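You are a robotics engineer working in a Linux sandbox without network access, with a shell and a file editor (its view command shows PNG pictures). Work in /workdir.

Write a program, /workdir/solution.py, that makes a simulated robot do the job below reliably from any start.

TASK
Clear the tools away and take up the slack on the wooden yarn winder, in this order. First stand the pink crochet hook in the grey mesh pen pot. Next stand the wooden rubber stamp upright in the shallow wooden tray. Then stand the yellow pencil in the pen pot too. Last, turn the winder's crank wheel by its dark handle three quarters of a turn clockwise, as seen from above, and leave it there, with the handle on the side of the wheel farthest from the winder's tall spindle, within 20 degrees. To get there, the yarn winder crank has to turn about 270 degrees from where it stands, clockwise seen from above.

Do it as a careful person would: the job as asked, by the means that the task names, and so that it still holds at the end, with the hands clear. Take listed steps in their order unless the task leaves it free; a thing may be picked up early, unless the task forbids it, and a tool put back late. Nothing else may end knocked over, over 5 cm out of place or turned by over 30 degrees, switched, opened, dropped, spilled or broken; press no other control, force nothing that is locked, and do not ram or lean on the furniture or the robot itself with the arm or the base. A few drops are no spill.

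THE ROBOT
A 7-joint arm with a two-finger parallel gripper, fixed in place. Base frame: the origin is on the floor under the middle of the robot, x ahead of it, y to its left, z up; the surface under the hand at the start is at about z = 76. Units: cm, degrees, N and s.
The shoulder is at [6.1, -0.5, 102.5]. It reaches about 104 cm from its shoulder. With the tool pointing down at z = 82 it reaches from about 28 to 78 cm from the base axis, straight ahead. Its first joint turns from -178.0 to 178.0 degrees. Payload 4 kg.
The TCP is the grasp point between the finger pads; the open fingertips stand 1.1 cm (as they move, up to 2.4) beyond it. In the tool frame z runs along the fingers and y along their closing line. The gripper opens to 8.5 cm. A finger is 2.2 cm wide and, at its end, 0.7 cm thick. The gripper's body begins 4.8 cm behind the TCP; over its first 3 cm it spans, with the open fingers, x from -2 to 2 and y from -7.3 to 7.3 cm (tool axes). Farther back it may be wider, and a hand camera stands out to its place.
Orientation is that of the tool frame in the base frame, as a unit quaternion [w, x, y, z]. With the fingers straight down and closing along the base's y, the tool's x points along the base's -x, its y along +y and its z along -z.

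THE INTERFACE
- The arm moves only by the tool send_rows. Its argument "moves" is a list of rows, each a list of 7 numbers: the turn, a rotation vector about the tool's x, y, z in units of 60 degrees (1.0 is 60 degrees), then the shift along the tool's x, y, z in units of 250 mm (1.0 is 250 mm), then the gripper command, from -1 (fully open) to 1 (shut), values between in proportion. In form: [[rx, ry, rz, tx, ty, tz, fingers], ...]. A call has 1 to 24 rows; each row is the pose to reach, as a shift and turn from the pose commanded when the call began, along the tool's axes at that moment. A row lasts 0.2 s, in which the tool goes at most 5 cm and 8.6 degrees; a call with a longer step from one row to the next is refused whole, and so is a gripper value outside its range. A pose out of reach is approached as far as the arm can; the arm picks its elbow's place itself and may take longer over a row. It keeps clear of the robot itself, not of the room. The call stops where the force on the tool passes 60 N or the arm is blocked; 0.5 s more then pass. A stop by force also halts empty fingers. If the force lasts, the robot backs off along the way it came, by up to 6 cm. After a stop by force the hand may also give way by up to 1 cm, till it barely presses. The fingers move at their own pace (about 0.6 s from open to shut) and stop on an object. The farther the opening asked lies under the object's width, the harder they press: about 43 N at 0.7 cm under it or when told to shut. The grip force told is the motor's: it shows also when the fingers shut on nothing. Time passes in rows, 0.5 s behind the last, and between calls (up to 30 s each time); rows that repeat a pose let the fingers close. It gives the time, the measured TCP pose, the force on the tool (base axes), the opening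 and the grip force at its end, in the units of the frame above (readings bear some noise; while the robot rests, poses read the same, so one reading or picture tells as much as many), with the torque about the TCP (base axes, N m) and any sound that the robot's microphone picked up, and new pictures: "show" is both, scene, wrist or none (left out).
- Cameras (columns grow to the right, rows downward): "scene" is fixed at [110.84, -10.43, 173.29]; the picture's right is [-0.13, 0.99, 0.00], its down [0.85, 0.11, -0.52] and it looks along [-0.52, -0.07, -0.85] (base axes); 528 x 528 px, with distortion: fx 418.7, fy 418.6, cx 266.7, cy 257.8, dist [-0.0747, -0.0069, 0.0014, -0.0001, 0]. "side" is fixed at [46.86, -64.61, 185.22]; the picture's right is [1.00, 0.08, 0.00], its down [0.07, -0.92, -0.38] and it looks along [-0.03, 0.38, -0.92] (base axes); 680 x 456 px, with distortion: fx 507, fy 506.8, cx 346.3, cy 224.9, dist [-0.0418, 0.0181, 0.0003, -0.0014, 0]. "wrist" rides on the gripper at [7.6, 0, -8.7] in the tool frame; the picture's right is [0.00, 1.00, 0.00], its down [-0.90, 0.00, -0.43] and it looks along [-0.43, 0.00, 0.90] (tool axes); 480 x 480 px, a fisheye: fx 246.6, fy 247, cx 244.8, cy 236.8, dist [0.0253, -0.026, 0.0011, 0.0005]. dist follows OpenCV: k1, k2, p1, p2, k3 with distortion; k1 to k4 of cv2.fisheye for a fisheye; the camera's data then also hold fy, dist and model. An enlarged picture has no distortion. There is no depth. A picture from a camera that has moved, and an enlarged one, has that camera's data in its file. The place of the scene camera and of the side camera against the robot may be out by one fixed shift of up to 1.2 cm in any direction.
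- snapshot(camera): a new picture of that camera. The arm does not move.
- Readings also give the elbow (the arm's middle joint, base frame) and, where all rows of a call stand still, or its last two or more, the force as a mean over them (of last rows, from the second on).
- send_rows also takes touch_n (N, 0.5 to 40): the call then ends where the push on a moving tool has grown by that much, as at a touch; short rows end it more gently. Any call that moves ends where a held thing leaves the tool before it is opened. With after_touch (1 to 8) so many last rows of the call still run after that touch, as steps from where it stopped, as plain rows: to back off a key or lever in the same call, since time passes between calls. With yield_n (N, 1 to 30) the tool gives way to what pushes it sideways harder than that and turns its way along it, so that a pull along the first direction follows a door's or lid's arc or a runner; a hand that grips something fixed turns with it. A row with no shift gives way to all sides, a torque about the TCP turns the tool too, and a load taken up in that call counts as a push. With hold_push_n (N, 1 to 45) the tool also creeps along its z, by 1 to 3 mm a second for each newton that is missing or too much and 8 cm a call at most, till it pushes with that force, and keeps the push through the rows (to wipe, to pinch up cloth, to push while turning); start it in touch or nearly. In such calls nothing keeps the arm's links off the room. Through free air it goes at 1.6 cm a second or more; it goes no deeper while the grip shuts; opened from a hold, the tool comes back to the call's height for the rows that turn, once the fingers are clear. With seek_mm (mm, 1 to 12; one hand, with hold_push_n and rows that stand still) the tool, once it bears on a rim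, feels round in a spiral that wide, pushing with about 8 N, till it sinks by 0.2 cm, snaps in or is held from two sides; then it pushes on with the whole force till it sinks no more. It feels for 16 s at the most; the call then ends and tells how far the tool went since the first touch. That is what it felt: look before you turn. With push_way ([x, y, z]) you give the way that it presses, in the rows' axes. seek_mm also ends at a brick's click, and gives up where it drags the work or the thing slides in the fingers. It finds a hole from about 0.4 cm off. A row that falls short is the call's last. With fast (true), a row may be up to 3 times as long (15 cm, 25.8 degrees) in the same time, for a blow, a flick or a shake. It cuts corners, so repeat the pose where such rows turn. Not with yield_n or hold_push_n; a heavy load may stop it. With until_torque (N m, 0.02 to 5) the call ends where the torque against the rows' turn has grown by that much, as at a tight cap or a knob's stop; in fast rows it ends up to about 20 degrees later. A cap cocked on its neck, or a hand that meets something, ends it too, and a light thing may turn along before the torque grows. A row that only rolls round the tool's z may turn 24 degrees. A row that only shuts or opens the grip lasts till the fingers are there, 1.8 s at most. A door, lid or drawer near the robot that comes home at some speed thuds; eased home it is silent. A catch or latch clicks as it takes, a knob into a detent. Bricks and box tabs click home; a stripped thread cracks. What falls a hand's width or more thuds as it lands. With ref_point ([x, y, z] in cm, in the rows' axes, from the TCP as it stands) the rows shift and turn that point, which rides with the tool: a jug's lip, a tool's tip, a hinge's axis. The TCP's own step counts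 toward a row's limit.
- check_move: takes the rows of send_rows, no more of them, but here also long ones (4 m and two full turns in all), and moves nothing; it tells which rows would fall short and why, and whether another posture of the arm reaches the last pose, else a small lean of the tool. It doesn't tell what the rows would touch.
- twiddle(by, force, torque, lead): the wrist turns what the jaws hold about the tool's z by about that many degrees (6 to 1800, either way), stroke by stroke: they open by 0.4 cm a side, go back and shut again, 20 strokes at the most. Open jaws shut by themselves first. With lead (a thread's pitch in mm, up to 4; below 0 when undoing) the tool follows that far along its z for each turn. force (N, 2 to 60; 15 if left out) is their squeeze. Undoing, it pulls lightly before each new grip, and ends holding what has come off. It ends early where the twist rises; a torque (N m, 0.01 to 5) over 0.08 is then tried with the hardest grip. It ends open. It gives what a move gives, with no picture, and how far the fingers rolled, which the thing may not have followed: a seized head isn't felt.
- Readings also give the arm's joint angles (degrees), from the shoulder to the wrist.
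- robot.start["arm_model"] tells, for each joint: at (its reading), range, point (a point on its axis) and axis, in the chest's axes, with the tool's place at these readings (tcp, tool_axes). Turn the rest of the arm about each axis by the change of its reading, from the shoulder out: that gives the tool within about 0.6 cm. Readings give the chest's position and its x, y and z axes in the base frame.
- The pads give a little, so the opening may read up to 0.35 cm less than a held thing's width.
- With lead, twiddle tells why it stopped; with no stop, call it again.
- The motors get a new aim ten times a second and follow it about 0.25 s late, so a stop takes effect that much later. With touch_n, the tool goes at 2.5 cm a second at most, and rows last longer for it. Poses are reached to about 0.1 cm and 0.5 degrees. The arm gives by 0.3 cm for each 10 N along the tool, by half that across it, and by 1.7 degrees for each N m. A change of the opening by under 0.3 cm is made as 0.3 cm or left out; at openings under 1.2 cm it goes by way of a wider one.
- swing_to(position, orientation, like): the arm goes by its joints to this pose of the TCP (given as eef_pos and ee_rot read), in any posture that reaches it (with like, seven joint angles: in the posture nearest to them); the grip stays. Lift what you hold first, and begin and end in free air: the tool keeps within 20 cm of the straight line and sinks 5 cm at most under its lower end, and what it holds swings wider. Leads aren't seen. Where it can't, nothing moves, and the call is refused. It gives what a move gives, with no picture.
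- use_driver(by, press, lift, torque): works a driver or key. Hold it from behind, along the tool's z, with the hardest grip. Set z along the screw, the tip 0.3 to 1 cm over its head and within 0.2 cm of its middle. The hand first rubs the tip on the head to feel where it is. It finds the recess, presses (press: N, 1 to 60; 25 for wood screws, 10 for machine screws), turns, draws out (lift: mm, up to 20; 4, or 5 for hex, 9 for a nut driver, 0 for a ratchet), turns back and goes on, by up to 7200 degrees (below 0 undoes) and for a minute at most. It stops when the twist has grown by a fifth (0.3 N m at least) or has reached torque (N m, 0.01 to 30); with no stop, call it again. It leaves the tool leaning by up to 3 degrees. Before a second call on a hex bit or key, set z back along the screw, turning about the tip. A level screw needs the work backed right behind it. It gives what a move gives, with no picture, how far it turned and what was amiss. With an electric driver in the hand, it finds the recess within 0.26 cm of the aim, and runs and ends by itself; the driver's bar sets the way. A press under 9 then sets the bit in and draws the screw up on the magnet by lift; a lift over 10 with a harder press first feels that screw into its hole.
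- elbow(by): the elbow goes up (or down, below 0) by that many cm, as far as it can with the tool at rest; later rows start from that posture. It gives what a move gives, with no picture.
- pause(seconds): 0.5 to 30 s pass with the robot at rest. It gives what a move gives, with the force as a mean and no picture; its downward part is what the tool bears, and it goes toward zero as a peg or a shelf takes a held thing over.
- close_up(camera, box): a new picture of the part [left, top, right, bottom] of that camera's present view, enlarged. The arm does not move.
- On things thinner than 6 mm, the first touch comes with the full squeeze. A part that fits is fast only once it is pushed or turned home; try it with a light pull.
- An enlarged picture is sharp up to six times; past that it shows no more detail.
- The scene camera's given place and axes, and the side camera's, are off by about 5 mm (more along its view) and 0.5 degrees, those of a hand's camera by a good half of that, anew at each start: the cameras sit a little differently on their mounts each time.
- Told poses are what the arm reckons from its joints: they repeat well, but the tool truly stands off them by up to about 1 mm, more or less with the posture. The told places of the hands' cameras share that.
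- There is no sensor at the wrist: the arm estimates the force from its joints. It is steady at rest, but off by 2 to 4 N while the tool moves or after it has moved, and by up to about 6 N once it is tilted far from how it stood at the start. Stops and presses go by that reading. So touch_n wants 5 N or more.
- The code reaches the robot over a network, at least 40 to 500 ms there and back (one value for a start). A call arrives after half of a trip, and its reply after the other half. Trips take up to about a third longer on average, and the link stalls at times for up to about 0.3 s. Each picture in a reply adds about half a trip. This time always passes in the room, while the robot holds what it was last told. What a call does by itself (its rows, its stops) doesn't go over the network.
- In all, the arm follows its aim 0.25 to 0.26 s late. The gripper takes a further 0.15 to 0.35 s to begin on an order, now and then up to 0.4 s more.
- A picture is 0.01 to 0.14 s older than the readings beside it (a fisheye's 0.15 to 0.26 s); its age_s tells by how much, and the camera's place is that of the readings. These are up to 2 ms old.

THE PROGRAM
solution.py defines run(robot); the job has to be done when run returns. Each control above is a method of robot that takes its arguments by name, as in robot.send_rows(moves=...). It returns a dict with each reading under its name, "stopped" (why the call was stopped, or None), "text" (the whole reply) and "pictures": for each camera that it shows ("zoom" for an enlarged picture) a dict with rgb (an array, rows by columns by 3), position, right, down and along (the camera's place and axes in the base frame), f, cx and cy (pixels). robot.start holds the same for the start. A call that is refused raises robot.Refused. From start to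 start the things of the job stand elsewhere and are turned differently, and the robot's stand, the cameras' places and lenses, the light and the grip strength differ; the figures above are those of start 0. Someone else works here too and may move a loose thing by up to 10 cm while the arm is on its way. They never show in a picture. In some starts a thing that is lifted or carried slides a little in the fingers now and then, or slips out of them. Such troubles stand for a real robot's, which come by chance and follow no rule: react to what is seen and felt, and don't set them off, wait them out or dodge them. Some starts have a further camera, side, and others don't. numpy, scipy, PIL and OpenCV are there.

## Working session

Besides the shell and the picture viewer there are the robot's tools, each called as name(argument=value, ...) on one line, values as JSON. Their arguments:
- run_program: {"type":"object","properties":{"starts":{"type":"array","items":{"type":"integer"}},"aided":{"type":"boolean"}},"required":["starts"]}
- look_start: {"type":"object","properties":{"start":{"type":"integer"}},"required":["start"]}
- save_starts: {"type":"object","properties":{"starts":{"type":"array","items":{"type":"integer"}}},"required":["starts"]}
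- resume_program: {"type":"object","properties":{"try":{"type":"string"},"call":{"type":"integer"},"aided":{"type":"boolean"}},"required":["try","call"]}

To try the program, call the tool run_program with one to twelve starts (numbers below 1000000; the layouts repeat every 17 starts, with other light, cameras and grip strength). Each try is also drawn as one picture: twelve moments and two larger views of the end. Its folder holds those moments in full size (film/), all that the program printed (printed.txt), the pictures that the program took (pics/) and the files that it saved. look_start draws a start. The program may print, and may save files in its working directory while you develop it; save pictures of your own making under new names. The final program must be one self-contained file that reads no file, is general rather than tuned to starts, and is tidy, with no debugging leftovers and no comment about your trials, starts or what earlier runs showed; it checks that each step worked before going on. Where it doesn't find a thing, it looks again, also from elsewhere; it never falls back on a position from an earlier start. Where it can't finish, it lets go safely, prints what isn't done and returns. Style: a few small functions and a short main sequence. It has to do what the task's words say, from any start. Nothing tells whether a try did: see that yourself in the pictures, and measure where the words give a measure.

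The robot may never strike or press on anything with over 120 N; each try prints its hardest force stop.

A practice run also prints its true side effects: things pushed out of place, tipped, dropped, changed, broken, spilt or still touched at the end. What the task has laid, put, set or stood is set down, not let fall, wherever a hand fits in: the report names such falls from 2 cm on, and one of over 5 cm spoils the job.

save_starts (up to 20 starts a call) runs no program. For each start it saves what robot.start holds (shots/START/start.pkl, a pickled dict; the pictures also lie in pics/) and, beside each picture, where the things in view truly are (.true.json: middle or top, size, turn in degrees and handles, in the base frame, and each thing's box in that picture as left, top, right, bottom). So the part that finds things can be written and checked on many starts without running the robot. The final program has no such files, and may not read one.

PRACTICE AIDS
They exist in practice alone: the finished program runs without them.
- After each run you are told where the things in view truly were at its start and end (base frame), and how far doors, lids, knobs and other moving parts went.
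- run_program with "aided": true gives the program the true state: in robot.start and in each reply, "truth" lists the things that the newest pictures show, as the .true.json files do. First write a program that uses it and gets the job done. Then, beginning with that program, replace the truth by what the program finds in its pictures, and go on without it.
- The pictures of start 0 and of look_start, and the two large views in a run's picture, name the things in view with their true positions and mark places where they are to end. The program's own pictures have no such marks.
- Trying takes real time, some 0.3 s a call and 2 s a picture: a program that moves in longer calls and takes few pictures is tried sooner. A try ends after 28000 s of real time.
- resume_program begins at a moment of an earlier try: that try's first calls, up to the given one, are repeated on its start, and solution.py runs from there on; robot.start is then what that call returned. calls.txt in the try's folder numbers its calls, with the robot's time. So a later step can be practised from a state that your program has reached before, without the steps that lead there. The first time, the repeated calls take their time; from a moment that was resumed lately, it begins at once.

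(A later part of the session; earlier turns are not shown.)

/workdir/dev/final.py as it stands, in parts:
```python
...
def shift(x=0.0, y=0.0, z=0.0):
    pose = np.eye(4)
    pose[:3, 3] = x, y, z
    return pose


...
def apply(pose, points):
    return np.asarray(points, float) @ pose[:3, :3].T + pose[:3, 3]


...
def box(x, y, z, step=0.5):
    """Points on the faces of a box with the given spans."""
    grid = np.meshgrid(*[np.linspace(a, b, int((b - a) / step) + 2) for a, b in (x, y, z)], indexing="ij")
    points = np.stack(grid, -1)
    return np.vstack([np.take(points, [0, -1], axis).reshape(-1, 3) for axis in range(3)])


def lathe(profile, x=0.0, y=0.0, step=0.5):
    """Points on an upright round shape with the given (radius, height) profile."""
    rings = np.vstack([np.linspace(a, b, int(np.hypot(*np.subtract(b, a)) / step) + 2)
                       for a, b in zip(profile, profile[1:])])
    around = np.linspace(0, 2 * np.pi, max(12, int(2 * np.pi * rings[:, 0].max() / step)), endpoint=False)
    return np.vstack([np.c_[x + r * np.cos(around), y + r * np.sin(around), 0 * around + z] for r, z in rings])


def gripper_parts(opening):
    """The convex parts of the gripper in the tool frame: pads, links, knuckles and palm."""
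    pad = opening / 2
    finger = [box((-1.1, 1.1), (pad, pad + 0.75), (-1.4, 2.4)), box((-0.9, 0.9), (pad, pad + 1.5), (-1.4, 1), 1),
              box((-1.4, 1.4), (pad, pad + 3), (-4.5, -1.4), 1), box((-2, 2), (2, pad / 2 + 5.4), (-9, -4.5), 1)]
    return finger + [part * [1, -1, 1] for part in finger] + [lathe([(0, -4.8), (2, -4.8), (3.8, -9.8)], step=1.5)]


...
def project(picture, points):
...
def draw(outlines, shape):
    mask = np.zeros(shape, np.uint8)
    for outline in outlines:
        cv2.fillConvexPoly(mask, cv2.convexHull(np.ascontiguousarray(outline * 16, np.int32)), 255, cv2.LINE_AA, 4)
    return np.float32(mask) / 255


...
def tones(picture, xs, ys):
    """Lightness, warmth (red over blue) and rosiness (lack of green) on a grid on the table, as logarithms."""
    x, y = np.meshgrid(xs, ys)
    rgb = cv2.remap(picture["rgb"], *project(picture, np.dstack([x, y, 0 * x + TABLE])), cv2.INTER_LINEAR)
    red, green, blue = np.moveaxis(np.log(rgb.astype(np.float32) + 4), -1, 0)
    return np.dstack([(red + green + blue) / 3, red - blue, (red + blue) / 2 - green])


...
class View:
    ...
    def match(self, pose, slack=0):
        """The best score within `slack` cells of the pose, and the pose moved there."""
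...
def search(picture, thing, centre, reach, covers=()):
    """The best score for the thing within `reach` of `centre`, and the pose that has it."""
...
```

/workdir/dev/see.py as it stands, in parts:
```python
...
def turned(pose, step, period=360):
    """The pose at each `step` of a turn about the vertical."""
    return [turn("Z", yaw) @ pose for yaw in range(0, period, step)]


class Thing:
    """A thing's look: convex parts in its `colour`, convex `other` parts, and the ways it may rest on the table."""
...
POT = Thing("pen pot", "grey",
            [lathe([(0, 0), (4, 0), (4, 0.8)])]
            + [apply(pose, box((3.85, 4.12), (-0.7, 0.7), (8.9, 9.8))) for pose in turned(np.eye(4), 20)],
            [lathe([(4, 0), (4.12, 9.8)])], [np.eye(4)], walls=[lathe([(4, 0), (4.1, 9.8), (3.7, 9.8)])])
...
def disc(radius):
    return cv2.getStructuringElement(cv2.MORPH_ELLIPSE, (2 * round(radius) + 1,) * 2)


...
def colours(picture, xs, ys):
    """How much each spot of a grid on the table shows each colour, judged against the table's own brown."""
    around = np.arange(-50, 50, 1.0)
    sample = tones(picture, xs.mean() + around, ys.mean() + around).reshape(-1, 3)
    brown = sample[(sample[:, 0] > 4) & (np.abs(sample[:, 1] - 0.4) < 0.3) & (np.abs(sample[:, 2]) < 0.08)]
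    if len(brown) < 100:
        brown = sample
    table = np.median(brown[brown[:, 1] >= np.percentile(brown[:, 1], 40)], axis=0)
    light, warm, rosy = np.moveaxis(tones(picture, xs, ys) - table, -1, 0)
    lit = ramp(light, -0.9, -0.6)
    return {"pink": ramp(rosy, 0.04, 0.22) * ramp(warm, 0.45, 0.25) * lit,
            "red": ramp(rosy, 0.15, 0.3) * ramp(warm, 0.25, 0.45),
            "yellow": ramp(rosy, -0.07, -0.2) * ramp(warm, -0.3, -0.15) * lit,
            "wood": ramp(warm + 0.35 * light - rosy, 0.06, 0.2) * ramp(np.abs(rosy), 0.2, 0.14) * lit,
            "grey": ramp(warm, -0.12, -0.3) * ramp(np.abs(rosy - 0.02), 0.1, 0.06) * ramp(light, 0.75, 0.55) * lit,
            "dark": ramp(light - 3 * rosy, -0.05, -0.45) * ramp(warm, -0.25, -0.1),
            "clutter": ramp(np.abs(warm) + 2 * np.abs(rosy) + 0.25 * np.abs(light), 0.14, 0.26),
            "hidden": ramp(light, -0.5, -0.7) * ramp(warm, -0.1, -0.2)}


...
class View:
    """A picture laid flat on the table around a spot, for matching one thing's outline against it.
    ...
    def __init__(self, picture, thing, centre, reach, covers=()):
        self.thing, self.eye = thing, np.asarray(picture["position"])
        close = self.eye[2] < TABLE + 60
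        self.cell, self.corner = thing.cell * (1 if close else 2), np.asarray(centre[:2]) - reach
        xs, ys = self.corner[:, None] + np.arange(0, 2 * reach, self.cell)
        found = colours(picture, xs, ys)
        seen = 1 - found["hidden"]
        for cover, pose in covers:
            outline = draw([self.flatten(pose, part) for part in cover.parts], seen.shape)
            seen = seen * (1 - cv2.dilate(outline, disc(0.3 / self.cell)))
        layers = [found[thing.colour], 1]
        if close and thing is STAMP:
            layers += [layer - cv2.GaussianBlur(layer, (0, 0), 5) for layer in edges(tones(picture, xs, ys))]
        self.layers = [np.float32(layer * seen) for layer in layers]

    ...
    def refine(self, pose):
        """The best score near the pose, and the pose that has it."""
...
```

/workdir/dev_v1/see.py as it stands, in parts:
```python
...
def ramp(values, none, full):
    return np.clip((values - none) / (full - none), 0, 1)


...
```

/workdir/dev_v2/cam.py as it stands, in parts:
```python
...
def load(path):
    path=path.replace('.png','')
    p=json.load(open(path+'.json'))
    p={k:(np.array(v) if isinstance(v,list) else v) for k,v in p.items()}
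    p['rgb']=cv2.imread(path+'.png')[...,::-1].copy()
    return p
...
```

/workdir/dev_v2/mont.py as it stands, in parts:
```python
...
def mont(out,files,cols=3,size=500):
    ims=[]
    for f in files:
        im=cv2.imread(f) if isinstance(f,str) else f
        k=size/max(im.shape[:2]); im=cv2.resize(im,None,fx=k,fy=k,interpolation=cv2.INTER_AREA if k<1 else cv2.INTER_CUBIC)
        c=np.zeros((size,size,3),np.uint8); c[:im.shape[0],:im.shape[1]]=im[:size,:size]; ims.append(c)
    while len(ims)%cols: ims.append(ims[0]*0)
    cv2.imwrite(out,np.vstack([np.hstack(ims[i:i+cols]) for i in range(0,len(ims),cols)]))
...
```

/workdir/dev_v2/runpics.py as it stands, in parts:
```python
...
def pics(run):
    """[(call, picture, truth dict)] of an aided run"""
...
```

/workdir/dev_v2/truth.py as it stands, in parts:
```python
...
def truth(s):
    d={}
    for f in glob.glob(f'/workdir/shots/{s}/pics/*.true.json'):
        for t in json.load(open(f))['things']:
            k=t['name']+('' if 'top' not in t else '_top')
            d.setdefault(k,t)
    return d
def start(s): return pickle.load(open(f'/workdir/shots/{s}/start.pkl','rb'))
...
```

```bash
cd /workdir; cat dev/summ.py; cat dev/t_see.py; cat dev/truth.py; ls shots | tr '\n' ' '
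```

```text
import sys,re,glob,numpy as np
# compact view of a run's log: grips, slides, moves, stops, checks
for pat in sys.argv[1:]:
  for d in sorted(glob.glob(f'runs/{pat}*')):
    print('==',d); last=None; n=''; prevw=None; out=[]
    for l in open(d+'/log.txt'):
        l=l.rstrip()
        m=re.match(r'(\d+) (\w+) ([\d.]+) \[(.*?)\] F \[(.*?)\] w ([\d.-]+) ([\d.-]+) q \[.*?\] ?(.*)',l)
        if m:
            n=m[1]; z=float(m[4].split(',')[2]); w=float(m[6]); f=float(m[7]); F=np.linalg.norm(eval(m[5]))
            if prevw is not None and (f>3 or prevf>3) and (abs(w-prevw)>.12 or abs(f-prevf)>3) and f>3: out.append(f'{n}:grip {w} {f}N')
            if F>12: out.append(f'{n}:F{F:.0f}')
            if m[8].strip() and 'changed by as much' not in m[8]: out.append(f'{n}:STOP z{z:.1f} {m[8][:70]}')
            prevw,prevf=w,f; continue
        if 'inhand' in l:
            v=np.array([float(x) for x in re.search(r'\[(.*?)\]',l)[1].split()]); rest=l.split(']',1)[1]
            if last is None or np.abs(v-last).max()>.3: out.append(f'{n}:hand{v.round(1)}{rest}'); last=v
        elif 'MOVED' in l: out.append(f'{n}:'+re.sub(r'\s+',' ',l.strip()))
        elif 'TEXT' in l or 'REFUSED' in l: out.append(f'{n}:'+l.strip()[:150])
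        elif 'set_down' in l: last=None; out.append('DOWN\n')
        elif l.strip().startswith(('in_pot','in_tray','note')): out.append(l.strip().split('(')[0])
        elif 'crank ' in l and 'search' not in l: out.append(l.strip())
        elif 'search' in l:
            m=re.search(r'search (.*?) ([\d.]+) \[.*err \[(.*?)\]',l)
            if not m: out.append(f'{n}:'+l.strip()[:30])
            elif n and (float(m[2])<.5 or np.hypot(*map(float,m[3].split()))>1.1): out.append(f'{n}:see {m[1]} {m[2]} err[{m[3]}]')
    print(' '.join(out))
import sys,os,time; sys.path.insert(0,'dev')
from lib import *; from truth import *
from multiprocessing import Pool
cv2.setNumThreads(1)
def one(s):
    T=truth(s); o,R=wframe(s); pics=start(s)['pictures']; out=[]
    true={HOOK:T['crochet hook']['centre'],PENCIL:T['pencil']['centre'],POT:T['pot_top']['top'],TRAY:T['wooden tray_top']['top'],WINDER:o,STAMP:T['rubber stamp']['centre']}
    for c in sys.argv[1].split(','):
        line=f'{s:5d} {c:5s}'; covers=[]; t0=time.time()
        for th,p in true.items():
            f=search(pics[c],th,(20,0),90,covers if th is STAMP else ())
            if not f: line+='  none'; continue
            e=[np.hypot(*(m[1][:2,3]-p[:2])) for m in f]
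            other=max([m[0] for m in f if np.hypot(*(m[1][:2,3]-f[0][1][:2,3]))>5]+[0])
            line+=f' |{th.name[-6:]} {f[0][0]:.2f} {other:.2f} {e[0]:4.1f}'+('!' if e[0]>3 else ' ')
            if th in(TRAY,WINDER): covers.append((th,f[0][1]))
        out.append(line+f' {time.time()-t0:.0f}s')
    return '\n'.join(out)
with Pool(2) as P:
    for l in P.imap(one,eval(sys.argv[2])): print(l,flush=True)
import json,pickle,glob
def truth(s):
    d={}
    for f in glob.glob(f'/workdir/shots/{s}/pics/*.true.json'):
        for t in json.load(open(f))['things']:
            k=t['name']+('' if 'top' not in t else '_top')
            d.setdefault(k,t)
    return d
def start(s): return pickle.load(open(f'/workdir/shots/{s}/start.pkl','rb'))
import numpy as np
def wframe(s):
    c=truth(s)['yarn winder crank']; p=np.array(c['pivot']); h=np.array(c['handles'][0])
    a=np.round((np.arctan2(*(h-p)[1::-1])-np.pi/2)/(np.pi/4))*np.pi/4
    return np.array([p[0],p[1],76.]),np.array([[np.cos(a),-np.sin(a),0],[np.sin(a),np.cos(a),0],[0,0,1]])
0 1 10 1014 11 12 13 14 15 16 17 18 19 2 20 21 22 23 24 25 26 27 28 29 3 30 31 32 33 4 5 5003 6 7 77777 8 9 
```

```bash
cd /workdir; cat > dev/t_scores.py <<'E'
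import re,glob,sys,collections,numpy as np
D=collections.defaultdict(list)
for pat in sys.argv[1:]:
  for d in sorted(glob.glob(f'runs/{pat}*')):
    cam='fixed'
    for l in open(d+'/log.txt'):
        m=re.match(r'\d+ snapshot (\w+)',l)
        if m: cam='wrist' if m[1]=='wrist' else 'fixed'
        m=re.search(r'(search|track) (.*?) (-?[\d.]+) .*err \[(.*?)\]',l)
        if m:
            e=np.hypot(*map(float,m[4].split()))
            ok=e<3 or (m[2]=='yarn winder' and 14<e<19)
            D[m[2],m[1],cam,ok].append((float(m[3]),d[-4:]))
for k in sorted(D):
    v=sorted(D[k]); print(k,len(v),'low',v[:4],'high',v[-3:] if not k[3] else '', 'med',v[len(v)//2][0])
E
python3 dev/t_scores.py 013 015 016 017 018
```

```text
('crochet hook', 'search', 'fixed', False) 1 low [(0.75, '3414')] high [(0.75, '3414')] med 0.75
('crochet hook', 'search', 'fixed', np.True_) 37 low [(0.68, '1709'), (0.69, '1715'), (0.72, 't823'), (0.73, '1700')] high  med 0.77
('crochet hook', 'search', 'wrist', False) 2 low [(0.07, '3412'), (0.12, '3412')] high [(0.07, '3412'), (0.12, '3412')] med 0.12
('crochet hook', 'search', 'wrist', np.True_) 59 low [(0.78, '3405'), (0.79, '1713'), (0.79, '3408'), (0.8, '1029')] high  med 0.82
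('crochet hook', 'track', 'wrist', np.True_) 110 low [(0.62, '3412'), (0.63, '1647'), (0.63, 't926'), (0.64, '1715')] high  med 0.77
('gift box', 'search', 'fixed', np.True_) 44 low [(0.0, '1708'), (0.15, '1713'), (0.26, '1750'), (0.31, 't823')] high  med 0.73
('pen pot', 'search', 'fixed', np.True_) 38 low [(0.53, '1708'), (0.54, 't823'), (0.63, '1544'), (0.63, '1703')] high  med 0.72
('pen pot', 'search', 'wrist', False) 41 low [(0.35, '3405'), (0.35, '3412'), (0.35, '3412'), (0.35, '3412')] high [(0.53, '3412'), (0.53, '3412'), (0.58, '3412')] med 0.43
('pen pot', 'search', 'wrist', np.True_) 189 low [(0.48, '1711'), (0.53, '3411'), (0.54, '1235'), (0.62, '1711')] high  med 0.81
('pen pot', 'track', 'wrist', False) 6 low [(0.29, '3405'), (0.35, '3405'), (0.37, '3405'), (0.39, '3412')] high [(0.39, '3412'), (0.41, '3405'), (0.41, '3412')] med 0.39
('pen pot', 'track', 'wrist', np.True_) 146 low [(0.32, '1702'), (0.36, '3412'), (0.46, 't823'), (0.5, '1704')] high  med 0.73
('pencil', 'search', 'fixed', False) 2 low [(0.31, 't823'), (0.63, '1705')] high [(0.31, 't823'), (0.63, '1705')] med 0.63
('pencil', 'search', 'fixed', np.True_) 39 low [(0.24, '1710'), (0.32, '1700'), (0.43, '1029'), (0.43, '1704')] high  med 0.79
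('pencil', 'search', 'wrist', np.True_) 81 low [(0.21, '1705'), (0.38, '3408'), (0.4, '3412'), (0.4, 't926')] high  med 0.86
('pencil', 'track', 'wrist', np.True_) 122 low [(0.5, '1705'), (0.51, '1701'), (0.52, '1338'), (0.56, '1712')] high  med 0.73
('rubber stamp', 'search', 'fixed', False) 4 low [(0.45, '1708'), (0.5, '3414'), (0.5, 't411'), (0.53, '1708')] high [(0.5, '3414'), (0.5, 't411'), (0.53, '1708')] med 0.5
('rubber stamp', 'search', 'fixed', np.True_) 35 low [(0.41, '1714'), (0.53, 't926'), (0.56, '3408'), (0.57, '1702')] high  med 0.64
('rubber stamp', 'search', 'wrist', False) 8 low [(0.14, '3412'), (0.15, '3412'), (0.16, '3412'), (0.17, '1708')] high [(0.22, '3412'), (0.25, '3412'), (0.38, '3405')] med 0.2
('rubber stamp', 'search', 'wrist', np.True_) 127 low [(0.36, '1235'), (0.39, '1235'), (0.41, '1714'), (0.43, '1706')] high  med 0.61
('rubber stamp', 'track', 'wrist', np.True_) 73 low [(0.32, '1701'), (0.41, '1711'), (0.42, '1338'), (0.43, '1338')] high  med 0.73
('tray', 'search', 'fixed', False) 1 low [(0.73, 't823')] high [(0.73, 't823')] med 0.73
('tray', 'search', 'fixed', np.True_) 37 low [(0.72, '1713'), (0.73, '1029'), (0.74, '1711'), (0.75, 't720')] high  med 0.81
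('tray', 'search', 'wrist', False) 11 low [(0.02, '3405'), (0.05, '3405'), (0.11, '3405'), (0.23, '3412')] high [(0.32, '3405'), (0.39, '3405'), (0.46, '3405')] med 0.25
('tray', 'search', 'wrist', np.True_) 118 low [(0.61, '1704'), (0.62, '1132'), (0.62, '1703'), (0.62, '1706')] high  med 0.69
('yarn winder', 'search', 'fixed', np.False_) 1 low [(0.66, '1701')] high [(0.66, '1701')] med 0.66
('yarn winder', 'search', 'fixed', np.True_) 37 low [(0.58, '1544'), (0.6, 't720'), (0.61, '1704'), (0.61, '1714')] high  med 0.67
('yarn winder', 'search', 'wrist', np.False_) 2 low [(0.31, '3405'), (0.31, '3405')] high [(0.31, '3405'), (0.31, '3405')] med 0.31
('yarn winder', 'search', 'wrist', np.True_) 235 low [(0.09, '3405'), (0.1, '3405'), (0.21, '3405'), (0.32, '3412')] high  med 0.67
```

```bash
cd /workdir; grep -n -B1 "pen pot 0.[345]" runs/017_start1711/log.txt runs/018_start3411/log.txt runs/015_start1235/log.txt runs/016_start1702/log.txt runs/013_start823/log.txt | cut -c1-200; echo; grep -n -B1 "search pen pot" runs/018_start3412/log.txt | cut -c1-160 | head -50; ls runs/018_start3412/pics | head -30; cat dev/mont.py dev/runpics.py
```

```text
runs/017_start1711/log.txt-211-152 snapshot wrist
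runs/017_start1711/log.txt:212:     search pen pot 0.48 [36.99 18.46 76.  ] yaw -0 up 1.0 err [-0.01  0.16] (1.2s)
--
runs/018_start3411/log.txt-148-      inhand pencil [ 0.58 -0.04  0.12] 78 [90.0, 106.6]
runs/018_start3411/log.txt:149:     track pen pot 0.53 moved 0.1 err [-0.1   0.07] (0.2s)
--
runs/018_start3411/log.txt-171-116 snapshot wrist
runs/018_start3411/log.txt:172:     search pen pot 0.53 [36.9 18.3 76. ] yaw 3 up 1.0 err [-0.1  0. ] (0.9s)
--
runs/015_start1235/log.txt-39-      inhand crochet hook [ 0.21  0.2  -0.04] 81 [87.4, 102.6]
runs/015_start1235/log.txt:40:     track pen pot 0.54 moved 0.4 err [ 0.22 -0.02] (0.2s)
--
runs/015_start1235/log.txt-296-210 snapshot wrist
runs/015_start1235/log.txt:297:     search pen pot 0.54 [37.09 18.69 76.  ] yaw 0 up 1.0 err [0.09 0.39] (1.0s)
--
runs/016_start1702/log.txt-233-      inhand pencil [-0.22 -0.04 -0.05] 84 [92.1, 109.3]
runs/016_start1702/log.txt:234:     track pen pot 0.32 moved 0.8 err [-0.43  0.17] (0.2s)
--
runs/013_start823/log.txt-4-     search tray 0.73 [79.89 39.89 76.  ] yaw 99 up 1.0 err [-1.61 -2.81] (3.8s)
runs/013_start823/log.txt:5:     search pen pot 0.54 [66.55 24.19 76.  ] yaw 1 up 1.0 err [-1.05 -2.31] (1.1s)
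--
runs/013_start823/log.txt-123-      inhand pencil [-0.59 -0.03 -0.01] 71 [88.4, 104.9]
runs/013_start823/log.txt:124:     track pen pot 0.46 moved 0.3 err [-0.13 -0.18] (0.3s)
--
runs/013_start823/log.txt-133-      inhand pencil [-0.53 -0.01 -0.08] 71 [84.0, 100.6]
runs/013_start823/log.txt:134:     track pen pot 0.55 moved 0.1 err [-0.1  -0.14] (0.2s)

3-     search tray none (0.0s)
4:     search pen pot none (0.1s)
--
24-11 snapshot scene
25:     search pen pot none (0.1s)
--
27-14 snapshot wrist
28:     search pen pot 0.42 [57.72  4.7  76.  ] yaw 1 up 1.0 err [ 15.32 -35.6 ] (1.0s)
--
31-18 snapshot wrist
32:     search pen pot 0.53 [60.1   5.09 76.  ] yaw 0 up 1.0 err [ 17.7  -35.21] (0.5s)
--
93-61 snapshot wrist
94:     search pen pot 0.42 [ 73.4  -10.35  76.  ] yaw 0 up 1.0 err [ 31.   -50.65] (1.1s)
--
97-65 snapshot wrist
98:     search pen pot 0.58 [ 81.65 -18.76  76.  ] yaw 0 up 1.0 err [ 39.25 -59.06] (0.6s)
99-66 snapshot scene
100:     search pen pot none (0.1s)
--
102-69 snapshot wrist
103:     search pen pot 0.43 [53.33  3.56 76.  ] yaw -1 up 1.0 err [ 10.93 -36.74] (1.1s)
--
105-72 snapshot wrist
106:     search pen pot 0.41 [54.17  4.81 76.  ] yaw 1 up 1.0 err [ 11.77 -35.49] (0.7s)
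--
145-99 snapshot wrist
146:     search pen pot 0.41 [69.08 -8.85 76.  ] yaw 3 up 1.0 err [ 26.68 -49.15] (1.0s)
--
148-102 snapshot wrist
149:     search pen pot 0.53 [ 78.85 -17.84  76.  ] yaw 0 up 1.0 err [ 36.45 -58.14] (0.8s)
150-103 snapshot scene
151:     search pen pot none (0.1s)
--
153-106 snapshot wrist
154:     search pen pot 0.42 [53.42  3.73 76.  ] yaw 1 up 1.0 err [ 11.02 -36.57] (1.0s)
--
156-109 snapshot wrist
157:     search pen pot 0.35 [52.42  4.79 76.  ] yaw 1 up 1.0 err [ 10.02 -35.51] (0.6s)
--
189-133 snapshot wrist
190:     search pen pot 0.41 [54.14  5.04 76.  ] yaw 1 up 1.0 err [ 11.74 -35.26] (1.0s)
--
224-158 snapshot wrist
225:     search pen pot 0.41 [69.16 -8.74 76.  ] yaw 3 up 1.0 err [ 26.76 -49.04] (1.0s)
--
227-161 snapshot wrist
228:     search pen pot 0.52 [ 78.91 -17.63  76.  ] yaw 2 up 1.0 err [ 36.51 -57.93] (0.6s)
229-162 snapshot scene
230:     search pen pot none (0.1s)
000_scene.json
000_scene.png
000_side.json
000_side.png
000_wrist.json
000_wrist.png
001_scene.json
001_scene.png
005_wrist.json
005_wrist.png
009_wrist.json
009_wrist.png
013_wrist.json
013_wrist.png
014_scene.json
014_scene.png
017_wrist.json
017_wrist.png
022_wrist.json
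022_wrist.png
023_scene.json
023_scene.png
026_wrist.json
026_wrist.png
030_wrist.json
030_wrist.png
035_wrist.json
035_wrist.png
040_wrist.json
040_wrist.png
import sys,cv2,numpy as np
def mont(out,files,cols=3,size=500):
    ims=[]
    for f in files:
        im=cv2.imread(f) if isinstance(f,str) else f
        k=size/max(im.shape[:2]); im=cv2.resize(im,None,fx=k,fy=k,interpolation=cv2.INTER_AREA if k<1 else cv2.INTER_CUBIC)
        c=np.zeros((size,size,3),np.uint8); c[:im.shape[0],:im.shape[1]]=im[:size,:size]; ims.append(c)
    while len(ims)%cols: ims.append(ims[0]*0)
    cv2.imwrite(out,np.vstack([np.hstack(ims[i:i+cols]) for i in range(0,len(ims),cols)]))
if __name__=='__main__': mont(sys.argv[1],sys.argv[4:],int(sys.argv[2]),int(sys.argv[3]))
import glob,json,re,numpy as np
from cam import load
def pics(run):
    """[(call, picture, truth dict)] of an aided run"""
    d=glob.glob(f'/workdir/runs/{run}')[0]
    P=sorted(f for f in glob.glob(d+'/pics/*.png') if not f.split('/')[-1].startswith('000'))
    T=sorted(glob.glob(d+'/truth_*.json'))
    out=[]
    for p,t in zip(P,T):
        tr={x['name']+('_top' if 'top' in x else ''):x for x in json.load(open(t))}
        out.append((int(t[-8:-5]),p,tr))
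    return out
```

```bash
cd /workdir; cat dev/cam.py dev/t_pot.py; python3 - <<'E'
import sys; sys.path.insert(0,'dev')
from runpics import pics
from mont import mont
F=[]
for r,n in (('017_start1711',152),('018_start3411',116),('015_start1235',210),('018_start3412',18),('018_start3412',65),('018_start3412',69)):
    F+=[p for c,p,t in pics(r) if c==n]
print(F); mont('dev/a.png',F,3,480)
E
```

```text
import numpy as np, cv2, json
def load(path):
    path=path.replace('.png','')
    p=json.load(open(path+'.json'))
    p={k:(np.array(v) if isinstance(v,list) else v) for k,v in p.items()}
    p['rgb']=cv2.imread(path+'.png')[...,::-1].copy()
    return p
def project(p,pts):
    v=(np.asarray(pts,float)-p['position'])@np.array([p['right'],p['down'],p['along']]).T
    x,y,z=v[...,0],v[...,1],v[...,2]
    if p.get('model')=='fisheye':
        r=np.hypot(x,y)+1e-9; t=np.arctan2(r,z); k=p['dist']
        s=t*(1+k[0]*t**2+k[1]*t**4+k[2]*t**6+k[3]*t**8)/r
        x,y=x*s,y*s
    else:
        x,y=x/z,y/z
        if 'dist' in p:
            k1,k2,p1,p2,k3=p['dist']; r2=x*x+y*y; s=1+k1*r2+k2*r2**2+k3*r2**3
            x,y=x*s+2*p1*x*y+p2*(r2+2*x*x),y*s+p1*(r2+2*y*y)+2*p2*x*y
    return np.stack([p['cx']+p['f']*x,p['cy']+p.get('fy',p['f'])*y],-1)
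def plane(p,o,a,b,ra,rb,res,grid=None):
    A,B=np.meshgrid(np.arange(*ra,res),np.arange(*rb,res))
    uv=project(p,np.array(o)+A[...,None]*np.array(a)+B[...,None]*np.array(b)).astype(np.float32)
    im=cv2.remap(p['rgb'][...,::-1].copy(),uv[...,0],uv[...,1],cv2.INTER_CUBIC)
    if grid:
        ov=im.copy()
        for g in np.arange(np.ceil(ra[0]/grid)*grid,ra[1],grid):
            x=int(round((g-ra[0])/res)); cv2.line(ov,(x,0),(x,9999),(0,255,255),1); cv2.putText(im,'%g'%g,(x+1,10),0,.35,(0,0,255))
        for g in np.arange(np.ceil(rb[0]/grid)*grid,rb[1],grid):
            y=int(round((g-rb[0])/res)); cv2.line(ov,(0,y),(9999,y),(0,255,255),1); cv2.putText(im,'%g'%g,(0,y-1),0,.35,(0,0,255))
        im=cv2.addWeighted(im,.7,ov,.3,0)
    return im
def ray(p,uv):
    K=np.array([[p['f'],0,p['cx']],[0,p.get('fy',p['f']),p['cy']],[0,0,1]]); u=np.array([[uv]],float)
    n=cv2.fisheye.undistortPoints(u,K,p['dist']) if p.get('model')=='fisheye' else cv2.undistortPoints(u,K,p.get('dist'))
    d=n[0,0,0]*p['right']+n[0,0,1]*p['down']+p['along']; return d/np.linalg.norm(d)
import sys,glob; sys.path.insert(0,'dev')
from lib import *; from runpics import *
import lib
cv2.setNumThreads(1)
np.set_printoptions(precision=2,suppress=True,linewidth=200)
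data=[]
for d in sorted(glob.glob('runs/01[01]_*')+glob.glob('runs/009*')):
    k=0
    for n,p,t in pics(d[5:]):
        if 'wrist' not in p or 'pot_top' not in t: continue
        pic=load(p); c=np.array(t['pot_top']['top']); e=np.array(pic['position'])
        if np.hypot(*(e-c)[:2])<8 and e[2]>105 and k<2: data.append((d[5:],pic,c)); k+=1
print(len(data))
def pot(ro,ri,h,rf):
    return Thing("pen pot","grey",[lathe([(0,0),(rf,0),(rf,.8)])]+[apply(pose,box((ri,ro),(-.7,.7),(h-.9,h))) for pose in turned(np.eye(4),20)],[lathe([(rf,0),(ro,h)])],[np.eye(4)])
views=[View(pic,POT,c,14) for _,pic,c in data]
def ev(*a):
    P=pot(*a); out=[]
    for v,(_,pic,c) in zip(views,data):
        v.thing=P; s,pose=v.refine(shift(*c[:2],76)); out.append([s,np.hypot(*(pose[:2,3]-c[:2]))])
    out=np.array(out); print(a,'score',out[:,0].mean().round(3),out[:,0].min().round(2),'err',out[:,1].mean().round(2),out[:,1].max().round(2))
for a in [(3.95,3.6,9.8,4),(4.05,3.7,9.8,4),(4.15,3.8,9.8,4),(4.25,3.9,9.8,4),(4.15,3.8,9.8,3.8),(4.15,3.9,9.8,4),(4.15,3.7,9.8,4)]: ev(*a)
['/workdir/runs/017_start1711/pics/190_wrist.png', '/workdir/runs/018_start3411/pics/144_wrist.png', '/workdir/runs/015_start1235/pics/247_wrist.png', '/workdir/runs/018_start3412/pics/022_wrist.png', '/workdir/runs/018_start3412/pics/082_wrist.png', '/workdir/runs/018_start3412/pics/086_wrist.png']
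```

View /workdir/dev/a.png

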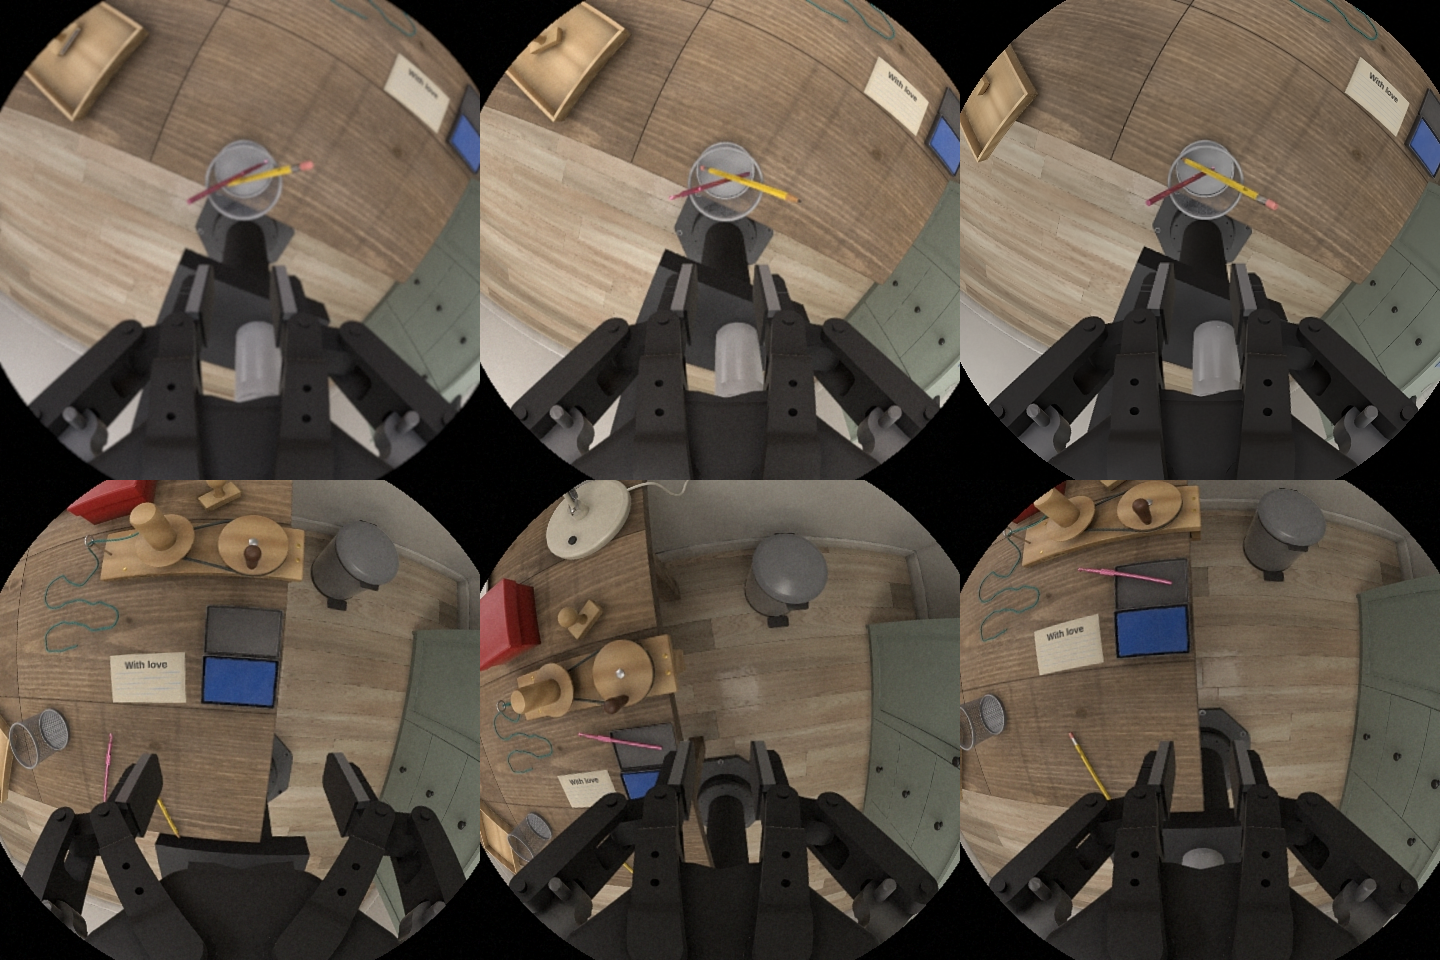

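```bash
cd /workdir; cat dev/lib.py; cat runs/018_start3412/pics/022_wrist.json | head -50 | tr -d '\n '; echo; cat > dev/data.py <<'E'
import sys,glob,re; sys.path.insert(0,'dev')
from lib import *; from runpics import pics; from cam import load
def masked(p,w):
    pic=load(p)
    C=np.array([[0,1,0],[-.9,0,-.43],[-.43,0,.9]]); C/=np.linalg.norm(C,axis=1)[:,None]
    R=np.array([pic['right'],pic['down'],pic['along']]).T@C
    pose=np.eye(4); pose[:3,:3]=R; pose[:3,3]=pic['position']-R@[7.6,0,-8.7]
    parts=[project(pic,apply(pose,part)).T for part in gripper_parts(w)]
    return {**pic,'rgb':pic['rgb']*(draw(parts,pic['rgb'].shape[:2])==0)[...,None]},pose
def items(*pats):
    for pat in pats:
      for d in sorted(glob.glob(f'/workdir/runs/{pat}*')):
        L=open(d+'/log.txt').read().split('\n'); info={}; w=8.5
        for i,l in enumerate(L):
            m=re.search(r'\] w ([\d.-]+)',l)
            if m and l[0].isdigit(): w=float(m[1])
            m=re.match(r'(\d+) snapshot (\w+)',l)
            if m:
                nxt=[x for x in L[i+1:i+5] if re.match(r'\s+(search|track|find)',x)]
                info[int(m[1])]=(m[2],w,nxt[0].strip() if nxt else '')
        for n,p,t in pics(d.split('/')[-1]):
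            if n in info and info[n][0]=='wrist' and 'wrist' in p: yield d.split('start')[-1],n,p,info[n][1],info[n][2],t
E
OMP_NUM_THREADS=1 python3 - <<'E'
import sys; sys.path.insert(0,'dev')
from data import *
np.set_printoptions(precision=2,suppress=True)
out=[];fal=[]
for s,n,p,w,line,t in items('013','015','016','017','018'):
    if 'pen pot' not in line or 'none' in line: continue
    e=np.hypot(*map(float,re.search(r'err \[(.*?)\]',line)[1].split()))
    pic,_=masked(p,w)
    if e<3: c=np.array(t['pot_top']['top'][:2])
    elif 'search' in line: c=np.array(list(map(float,re.search(r'\[(.*?)\]',line)[1].split())))[:2]
    else: continue
    around=np.arange(-50,50,1.0); sample=tones(pic,c[0]+around,c[1]+around).reshape(-1,3)
    brown = sample[(sample[:, 0] > 4) & (np.abs(sample[:, 1] - 0.4) < 0.3) & (np.abs(sample[:, 2]) < 0.08)]
    table = np.median(brown[brown[:, 1] >= np.percentile(brown[:, 1], 40)], axis=0)
    a=np.arange(-2.5,2.5,.2); T=(tones(pic,c[0]+a,c[1]+a)-table).reshape(-1,3); T=T[T[:,0]>-1.2]
    if len(T)>50: (out if e<3 else fal).append(np.median(T,axis=0))
for x in (out,fal): print(len(x)); print(np.percentile(x,[0,2,10,50,90,100],axis=0).T)
E
```

```text
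exec(open('/workdir/dev/base.py').read()+open('/workdir/dev/see.py').read()+open('/workdir/dev/job.py').read())
{"position":[57.59,4.63,112.18],"right":[0.0792,-0.9969,-0.002],"down":[-0.9597,-0.0768,0.2705],"along":[-0.2699,-0.0195,-0.9627],"f":246.6,"cx":244.8,"cy":236.8,"fy":247.0,"dist":[0.0253,-0.026,0.0011,0.0005],"model":"fisheye","age_s":0.17}
326
[[-0.2  -0.07  0.01  0.16  0.27  0.36]
 [-0.39 -0.39 -0.38 -0.37 -0.34 -0.24]
 [ 0.02  0.02  0.03  0.03  0.03  0.06]]
41
[[-0.44 -0.42 -0.41 -0.32 -0.08 -0.03]
 [-1.37 -1.37 -1.37 -0.32 -0.24 -0.2 ]
 [ 0.02  0.02  0.02  0.03  0.08  0.08]]
```

```bash
cd /workdir; cp -r dev dev_v4; python3 - <<'E'
import re
s=open('dev/see.py').read()
s=s.replace('''"grey": ramp(warm, -0.12, -0.3) * ramp(np.abs(rosy - 0.02), 0.1, 0.06) * ramp(light, 0.75, 0.55) * lit,''',
'''"grey": (ramp(np.abs(warm + 0.4), 0.28, 0.1) * ramp(np.abs(rosy - 0.02), 0.1, 0.06)
                     * ramp(np.abs(light - 0.2), 0.55, 0.35)),''')
s=s.replace('''        seen = 1 - found["hidden"]
''','''        seen = 1 - found["hidden"]
        if thing is POT:
            seen = seen * (1 - cv2.dilate(np.maximum(found["pink"], found["yellow"]), disc(1)))
''')
open('dev/see.py','w').write(s)
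E
cat > dev/t_pot2.py <<'E'
import sys; sys.path.insert(0,'dev')
from data import *
from multiprocessing import Pool
cv2.setNumThreads(1)
np.set_printoptions(precision=2,suppress=True)
I=list(items('013','015','016','017','018'))
def one(it):
    s,n,p,w,line,t=it
    if 'pot_top' not in t: return
    pic,pose=masked(p,w); c=np.array(t['pot_top']['top'][:2])
    spot=apply(pose,(1.5,0,27))[:2]
    if 'pen pot' in line and 'none' not in line and np.hypot(*map(float,re.search(r'err \[(.*?)\]',line)[1].split()))<3:
        sc,P=View(pic,POT,c,30).refine(shift(*c,76))
        return line.split()[0],sc,np.hypot(*(P[:2,3]-c)),s,n,float(line.split()[3])
    if 'search' in line and (s in('3405','3412') or n%4==0) and np.abs(spot-c).max()>28:
        sc,P=search(pic,POT,spot,18)
        return 'false',sc,0,s,n,0
with Pool(2) as P: R=[r for r in P.map(one,I,4) if r]
for k in ('search','track','false'):
    v=sorted([r for r in R if r[0]==k],key=lambda r:r[1]*(1 if k!='false' else -1))
    print(k,len(v),'med',np.median([r[1] for r in v]).round(2),'err',np.percentile([r[2] for r in v],[50,90,100]),[(round(r[1],2),r[3],r[4],r[5]) for r in v[:8]])
E
time OMP_NUM_THREADS=1 python3 dev/t_pot2.py
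```

```text
search 189 med 0.87 err [0.28 0.46 0.71] [(np.float64(0.73), '308', 97, 0.68), (np.float64(0.75), '1711', 152, 0.48), (np.float64(0.76), '1704', 155, 0.66), (np.float64(0.77), '926', 118, 0.67), (np.float64(0.77), '1706', 153, 0.65), (np.float64(0.78), '1703', 146, 0.66), (np.float64(0.79), '1647', 95, 0.69), (np.float64(0.79), '1132', 93, 0.68)]
track 146 med 0.66 err [0.27 0.57 0.92] [(np.float64(0.2), '1702', 172, 0.32), (np.float64(0.25), '3412', 402, 0.36), (np.float64(0.31), '1235', 24, 0.54), (np.float64(0.32), '1647', 25, 0.57), (np.float64(0.32), '823', 82, 0.46), (np.float64(0.33), '1647', 29, 0.61), (np.float64(0.36), '1700', 45, 0.53), (np.float64(0.37), '1705', 43, 0.59)]
false 186 med 0.42 err [0. 0. 0.] [(np.float64(0.65), '3414', 4, 0), (np.float64(0.65), '3408', 4, 0), (np.float64(0.64), '1709', 4, 0), (np.float64(0.63), '1235', 4, 0), (np.float64(0.6), '3412', 65, 0), (np.float64(0.58), '3414', 156, 0), (np.float64(0.58), '3408', 112, 0), (np.float64(0.58), '3411', 168, 0)]
real	1m58.242s
user	3m48.539s
sys	0m3.379s
```

```bash
cd /workdir; cat > dev/t_pot3.py <<'E'
import sys; sys.path.insert(0,'dev')
from data import *
from mont import mont
want=eval(sys.argv[1]); ims=[]
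for s,n,p,w,line,t in items('013','015','016','017','018'):
    if (int(s),n) not in want: continue
    pic,pose=masked(p,w); c=np.array(t['pot_top']['top'][:2]); spot=apply(pose,(1.5,0,27))[:2]
    if 'track' in line: sc,P=View(pic,POT,c,30).refine(shift(*c,76))
    else: sc,P=search(pic,POT,spot,18)
    v=View(pic,POT,P[:2,3],14)
    im=pic['rgb'][...,::-1].copy()
    for x,y in project(pic,apply(P,lathe([(4,0),(4,0.01)])) ).T: cv2.circle(im,(int(x),int(y)),1,(0,0,255))
    for x,y in project(pic,apply(P,lathe([(4,9.8),(4,9.81)])) ).T: cv2.circle(im,(int(x),int(y)),1,(0,255,0))
    cv2.putText(im,f'{s} {n} {sc:.2f}',(5,20),0,.6,(255,255,255))
    ims+= [im,np.uint8(np.dstack([v.layers[0],v.layers[0],np.maximum(v.layers[0],.5*(1-v.layers[1]))])*255)]
mont('dev/a.png',ims,4,380)
E
OMP_NUM_THREADS=1 python3 dev/t_pot3.py "[(3414,4),(3412,65),(3414,156),(3408,112),(1702,172),(1235,24)]"
```

```text
(no output)
```

View /workdir/dev/a.png

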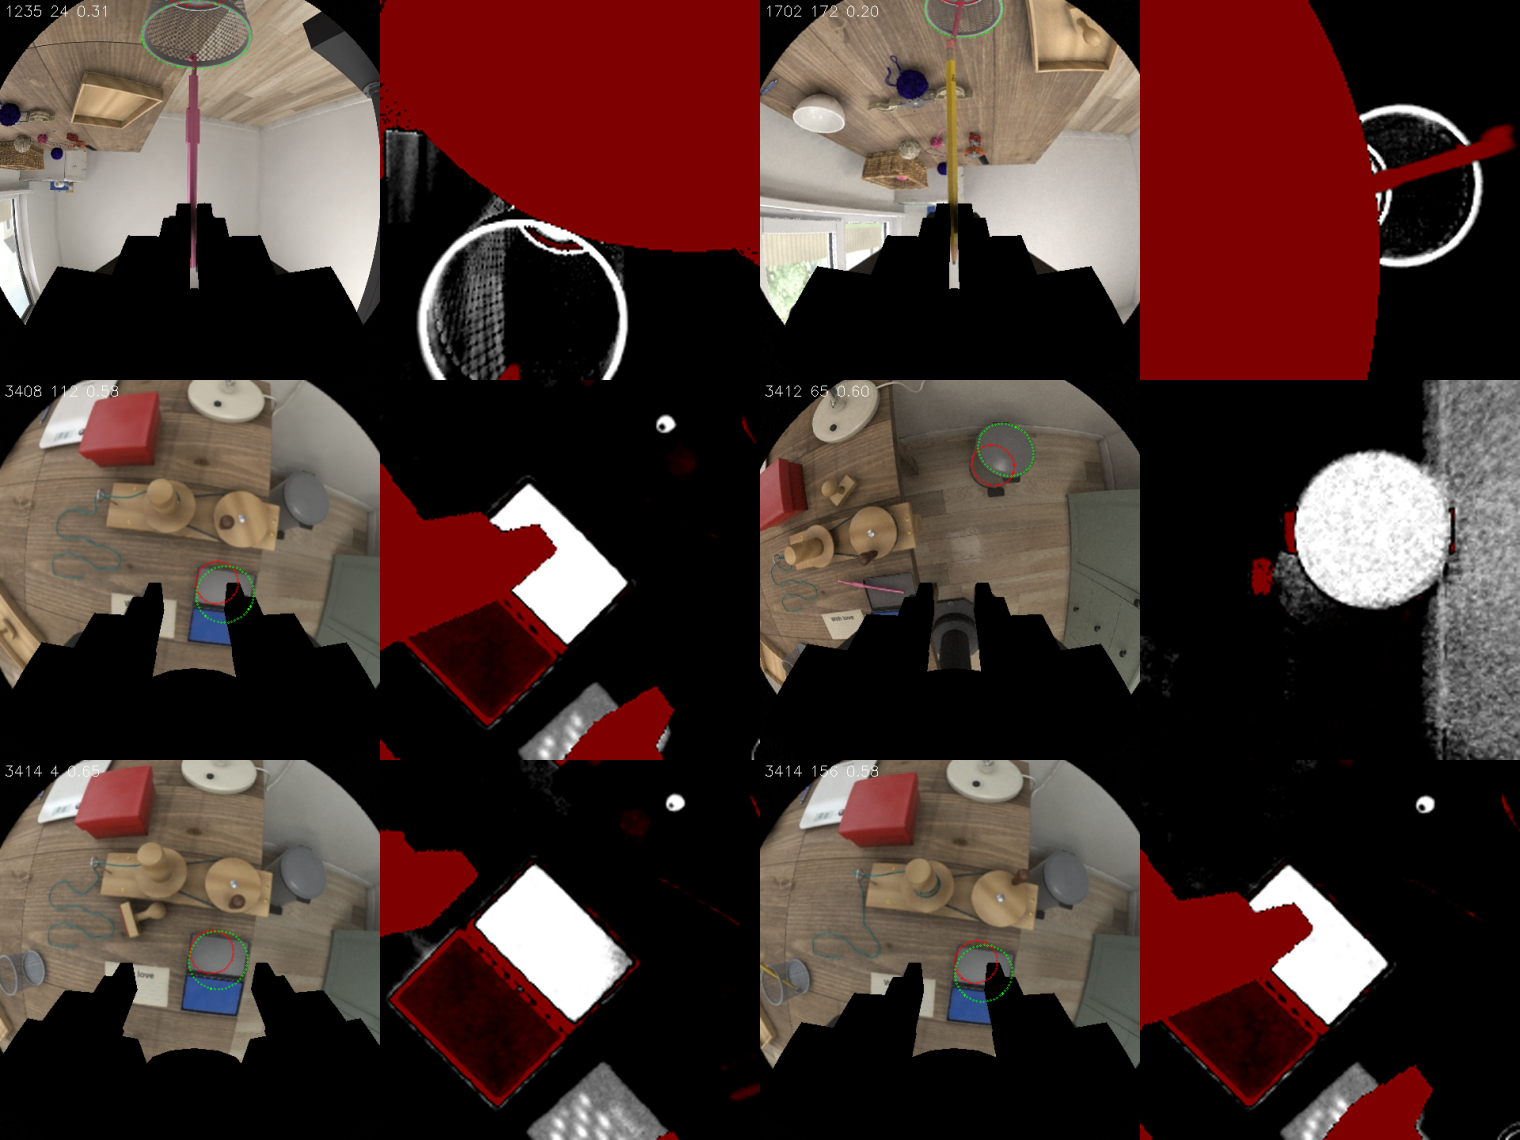

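```bash
cd /workdir; cp dev_v4/see.py dev/see.py; cat > dev/t_pot2.py <<'E'
import sys; sys.path.insert(0,'dev')
from data import *; from truth import truth,start
from multiprocessing import Pool
cv2.setNumThreads(1)
np.set_printoptions(precision=2,suppress=True)
I=list(items('013','015','016','017','018'))
floor=[lathe([(0, 0), (4, 0), (4, 0.8)])]; rim=[apply(pose, box((3.85, 4.12), (-0.7, 0.7), (8.9, 9.8))) for pose in turned(np.eye(4), 20)]
M={'A':Thing('p','grey',floor+rim,[],[np.eye(4)]),'B':Thing('p','grey',rim,floor,[np.eye(4)]),'old':POT}
def one(it):
    s,n,p,w,line,t=it
    if 'pot_top' not in t: return
    pic,pose=masked(p,w); c=np.array(t['pot_top']['top'][:2])
    spot=apply(pose,(1.5,0,27))[:2]
    if 'pen pot' in line and 'none' not in line and np.hypot(*map(float,re.search(r'err \[(.*?)\]',line)[1].split()))<3:
        if n%2 and float(line.split()[3])>.65: return
        sc,P=View(pic,POT,c,30).refine(shift(*c,76))
        return line.split()[0],sc,np.hypot(*(P[:2,3]-c)),s,n,float(line.split()[3])
    if 'search' in line and (s in('3405','3412') and n%2 or n%12==4 or n==65) and np.abs(spot-c).max()>28:
        sc,P=search(pic,POT,spot,18)
        return 'false',sc,0,s,n,0
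def fixed(a):
    s,cam=a; c=np.array(truth(s)['pot_top']['top'][:2]); sc,P=search(start(s)['pictures'][cam],POT,(20,0),90)
    return cam,sc,np.hypot(*(P[:2,3]-c)),s,0,0
for key in sys.argv[1:]:
  POT=M[key]; print('==',key)
  with Pool(2) as P: R=[r for r in P.map(one,I,4) if r]+P.map(fixed,[(s,c) for s in range(0,34,2) for c in('scene','side')])
  for k in ('search','track','false','scene','side'):
    v=sorted([r for r in R if r[0]==k],key=lambda r:r[1]*(1 if k!='false' else -1))
    print(k,len(v),'med',np.median([r[1] for r in v]).round(2),'err',np.percentile([r[2] for r in v],[50,90,100]),[(round(float(r[1]),2),r[3],r[4]) for r in v[:5]],flush=True)
E
time OMP_NUM_THREADS=1 python3 dev/t_pot2.py A B old
```

```text
== A
search 100 med 0.55 err [0.3  0.49 0.72] [(0.35, '1711', 152), (0.37, '1029', 96), (0.39, '1703', 146), (0.41, '1705', 156), (0.41, '3411', 116)]
track 79 med 0.58 err [0.3  0.55 0.93] [(0.3, '1702', 172), (0.31, '3412', 402), (0.4, '1700', 45), (0.42, '3411', 105), (0.44, '3403', 81)]
false 94 med 0.35 err [0. 0. 0.] [(0.46, '3411', 124), (0.46, '3412', 283), (0.45, '1709', 160), (0.45, '1716', 40), (0.44, '3412', 265)]
scene 17 med 0.68 err [1.19 1.85 2.48] [(0.55, 8, 0), (0.55, 6, 0), (0.58, 22, 0), (0.6, 30, 0), (0.61, 28, 0)]
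side 17 med 0.74 err [0.91 1.19 1.23] [(0.62, 28, 0), (0.68, 8, 0), (0.69, 20, 0), (0.7, 6, 0), (0.73, 0, 0)]
== B
search 100 med 0.46 err [0.29 0.5  0.73] [(0.26, '926', 118), (0.27, '926', 40), (0.27, '1647', 8), (0.28, '926', 86), (0.28, '1647', 66)]
track 79 med 0.51 err [0.26 0.55 0.96] [(0.37, '3412', 402), (0.4, '1702', 172), (0.41, '1132', 86), (0.42, '1704', 144), (0.42, '1132', 82)]
false 94 med 0.32 err [0. 0. 0.] [(0.37, '1713', 4), (0.37, '3412', 453), (0.37, '3412', 431), (0.37, '1702', 4), (0.37, '205', 4)]
scene 17 med 0.51 err [ 1.39 16.75 59.78] [(0.29, 8, 0), (0.32, 6, 0), (0.34, 24, 0), (0.38, 30, 0), (0.39, 10, 0)]
side 17 med 0.5 err [ 0.88  1.18 11.01] [(0.37, 8, 0), (0.4, 12, 0), (0.44, 20, 0), (0.45, 6, 0), (0.48, 14, 0)]
== old
search 100 med 0.81 err [0.28 0.46 0.7 ] [(0.48, '1711', 152), (0.53, '3411', 116), (0.54, '1235', 210), (0.61, '1711', 104), (0.62, '1711', 26)]
track 79 med 0.69 err [0.28 0.59 1.01] [(0.32, '1702', 172), (0.36, '3412', 402), (0.46, '823', 82), (0.5, '1704', 144), (0.52, '1132', 82)]
false 94 med 0.46 err [0. 0. 0.] [(0.58, '3412', 65), (0.53, '3411', 124), (0.53, '3412', 195), (0.53, '3412', 208), (0.52, '3412', 161)]
scene 17 med 0.79 err [1.21 1.88 2.53] [(0.55, 8, 0), (0.64, 24, 0), (0.65, 10, 0), (0.66, 30, 0), (0.68, 14, 0)]
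side 17 med 0.77 err [0.88 1.14 1.21] [(0.67, 28, 0), (0.73, 20, 0), (0.75, 8, 0), (0.75, 6, 0), (0.76, 30, 0)]
real	4m8.594s
user	7m54.360s
sys	0m7.451s
```

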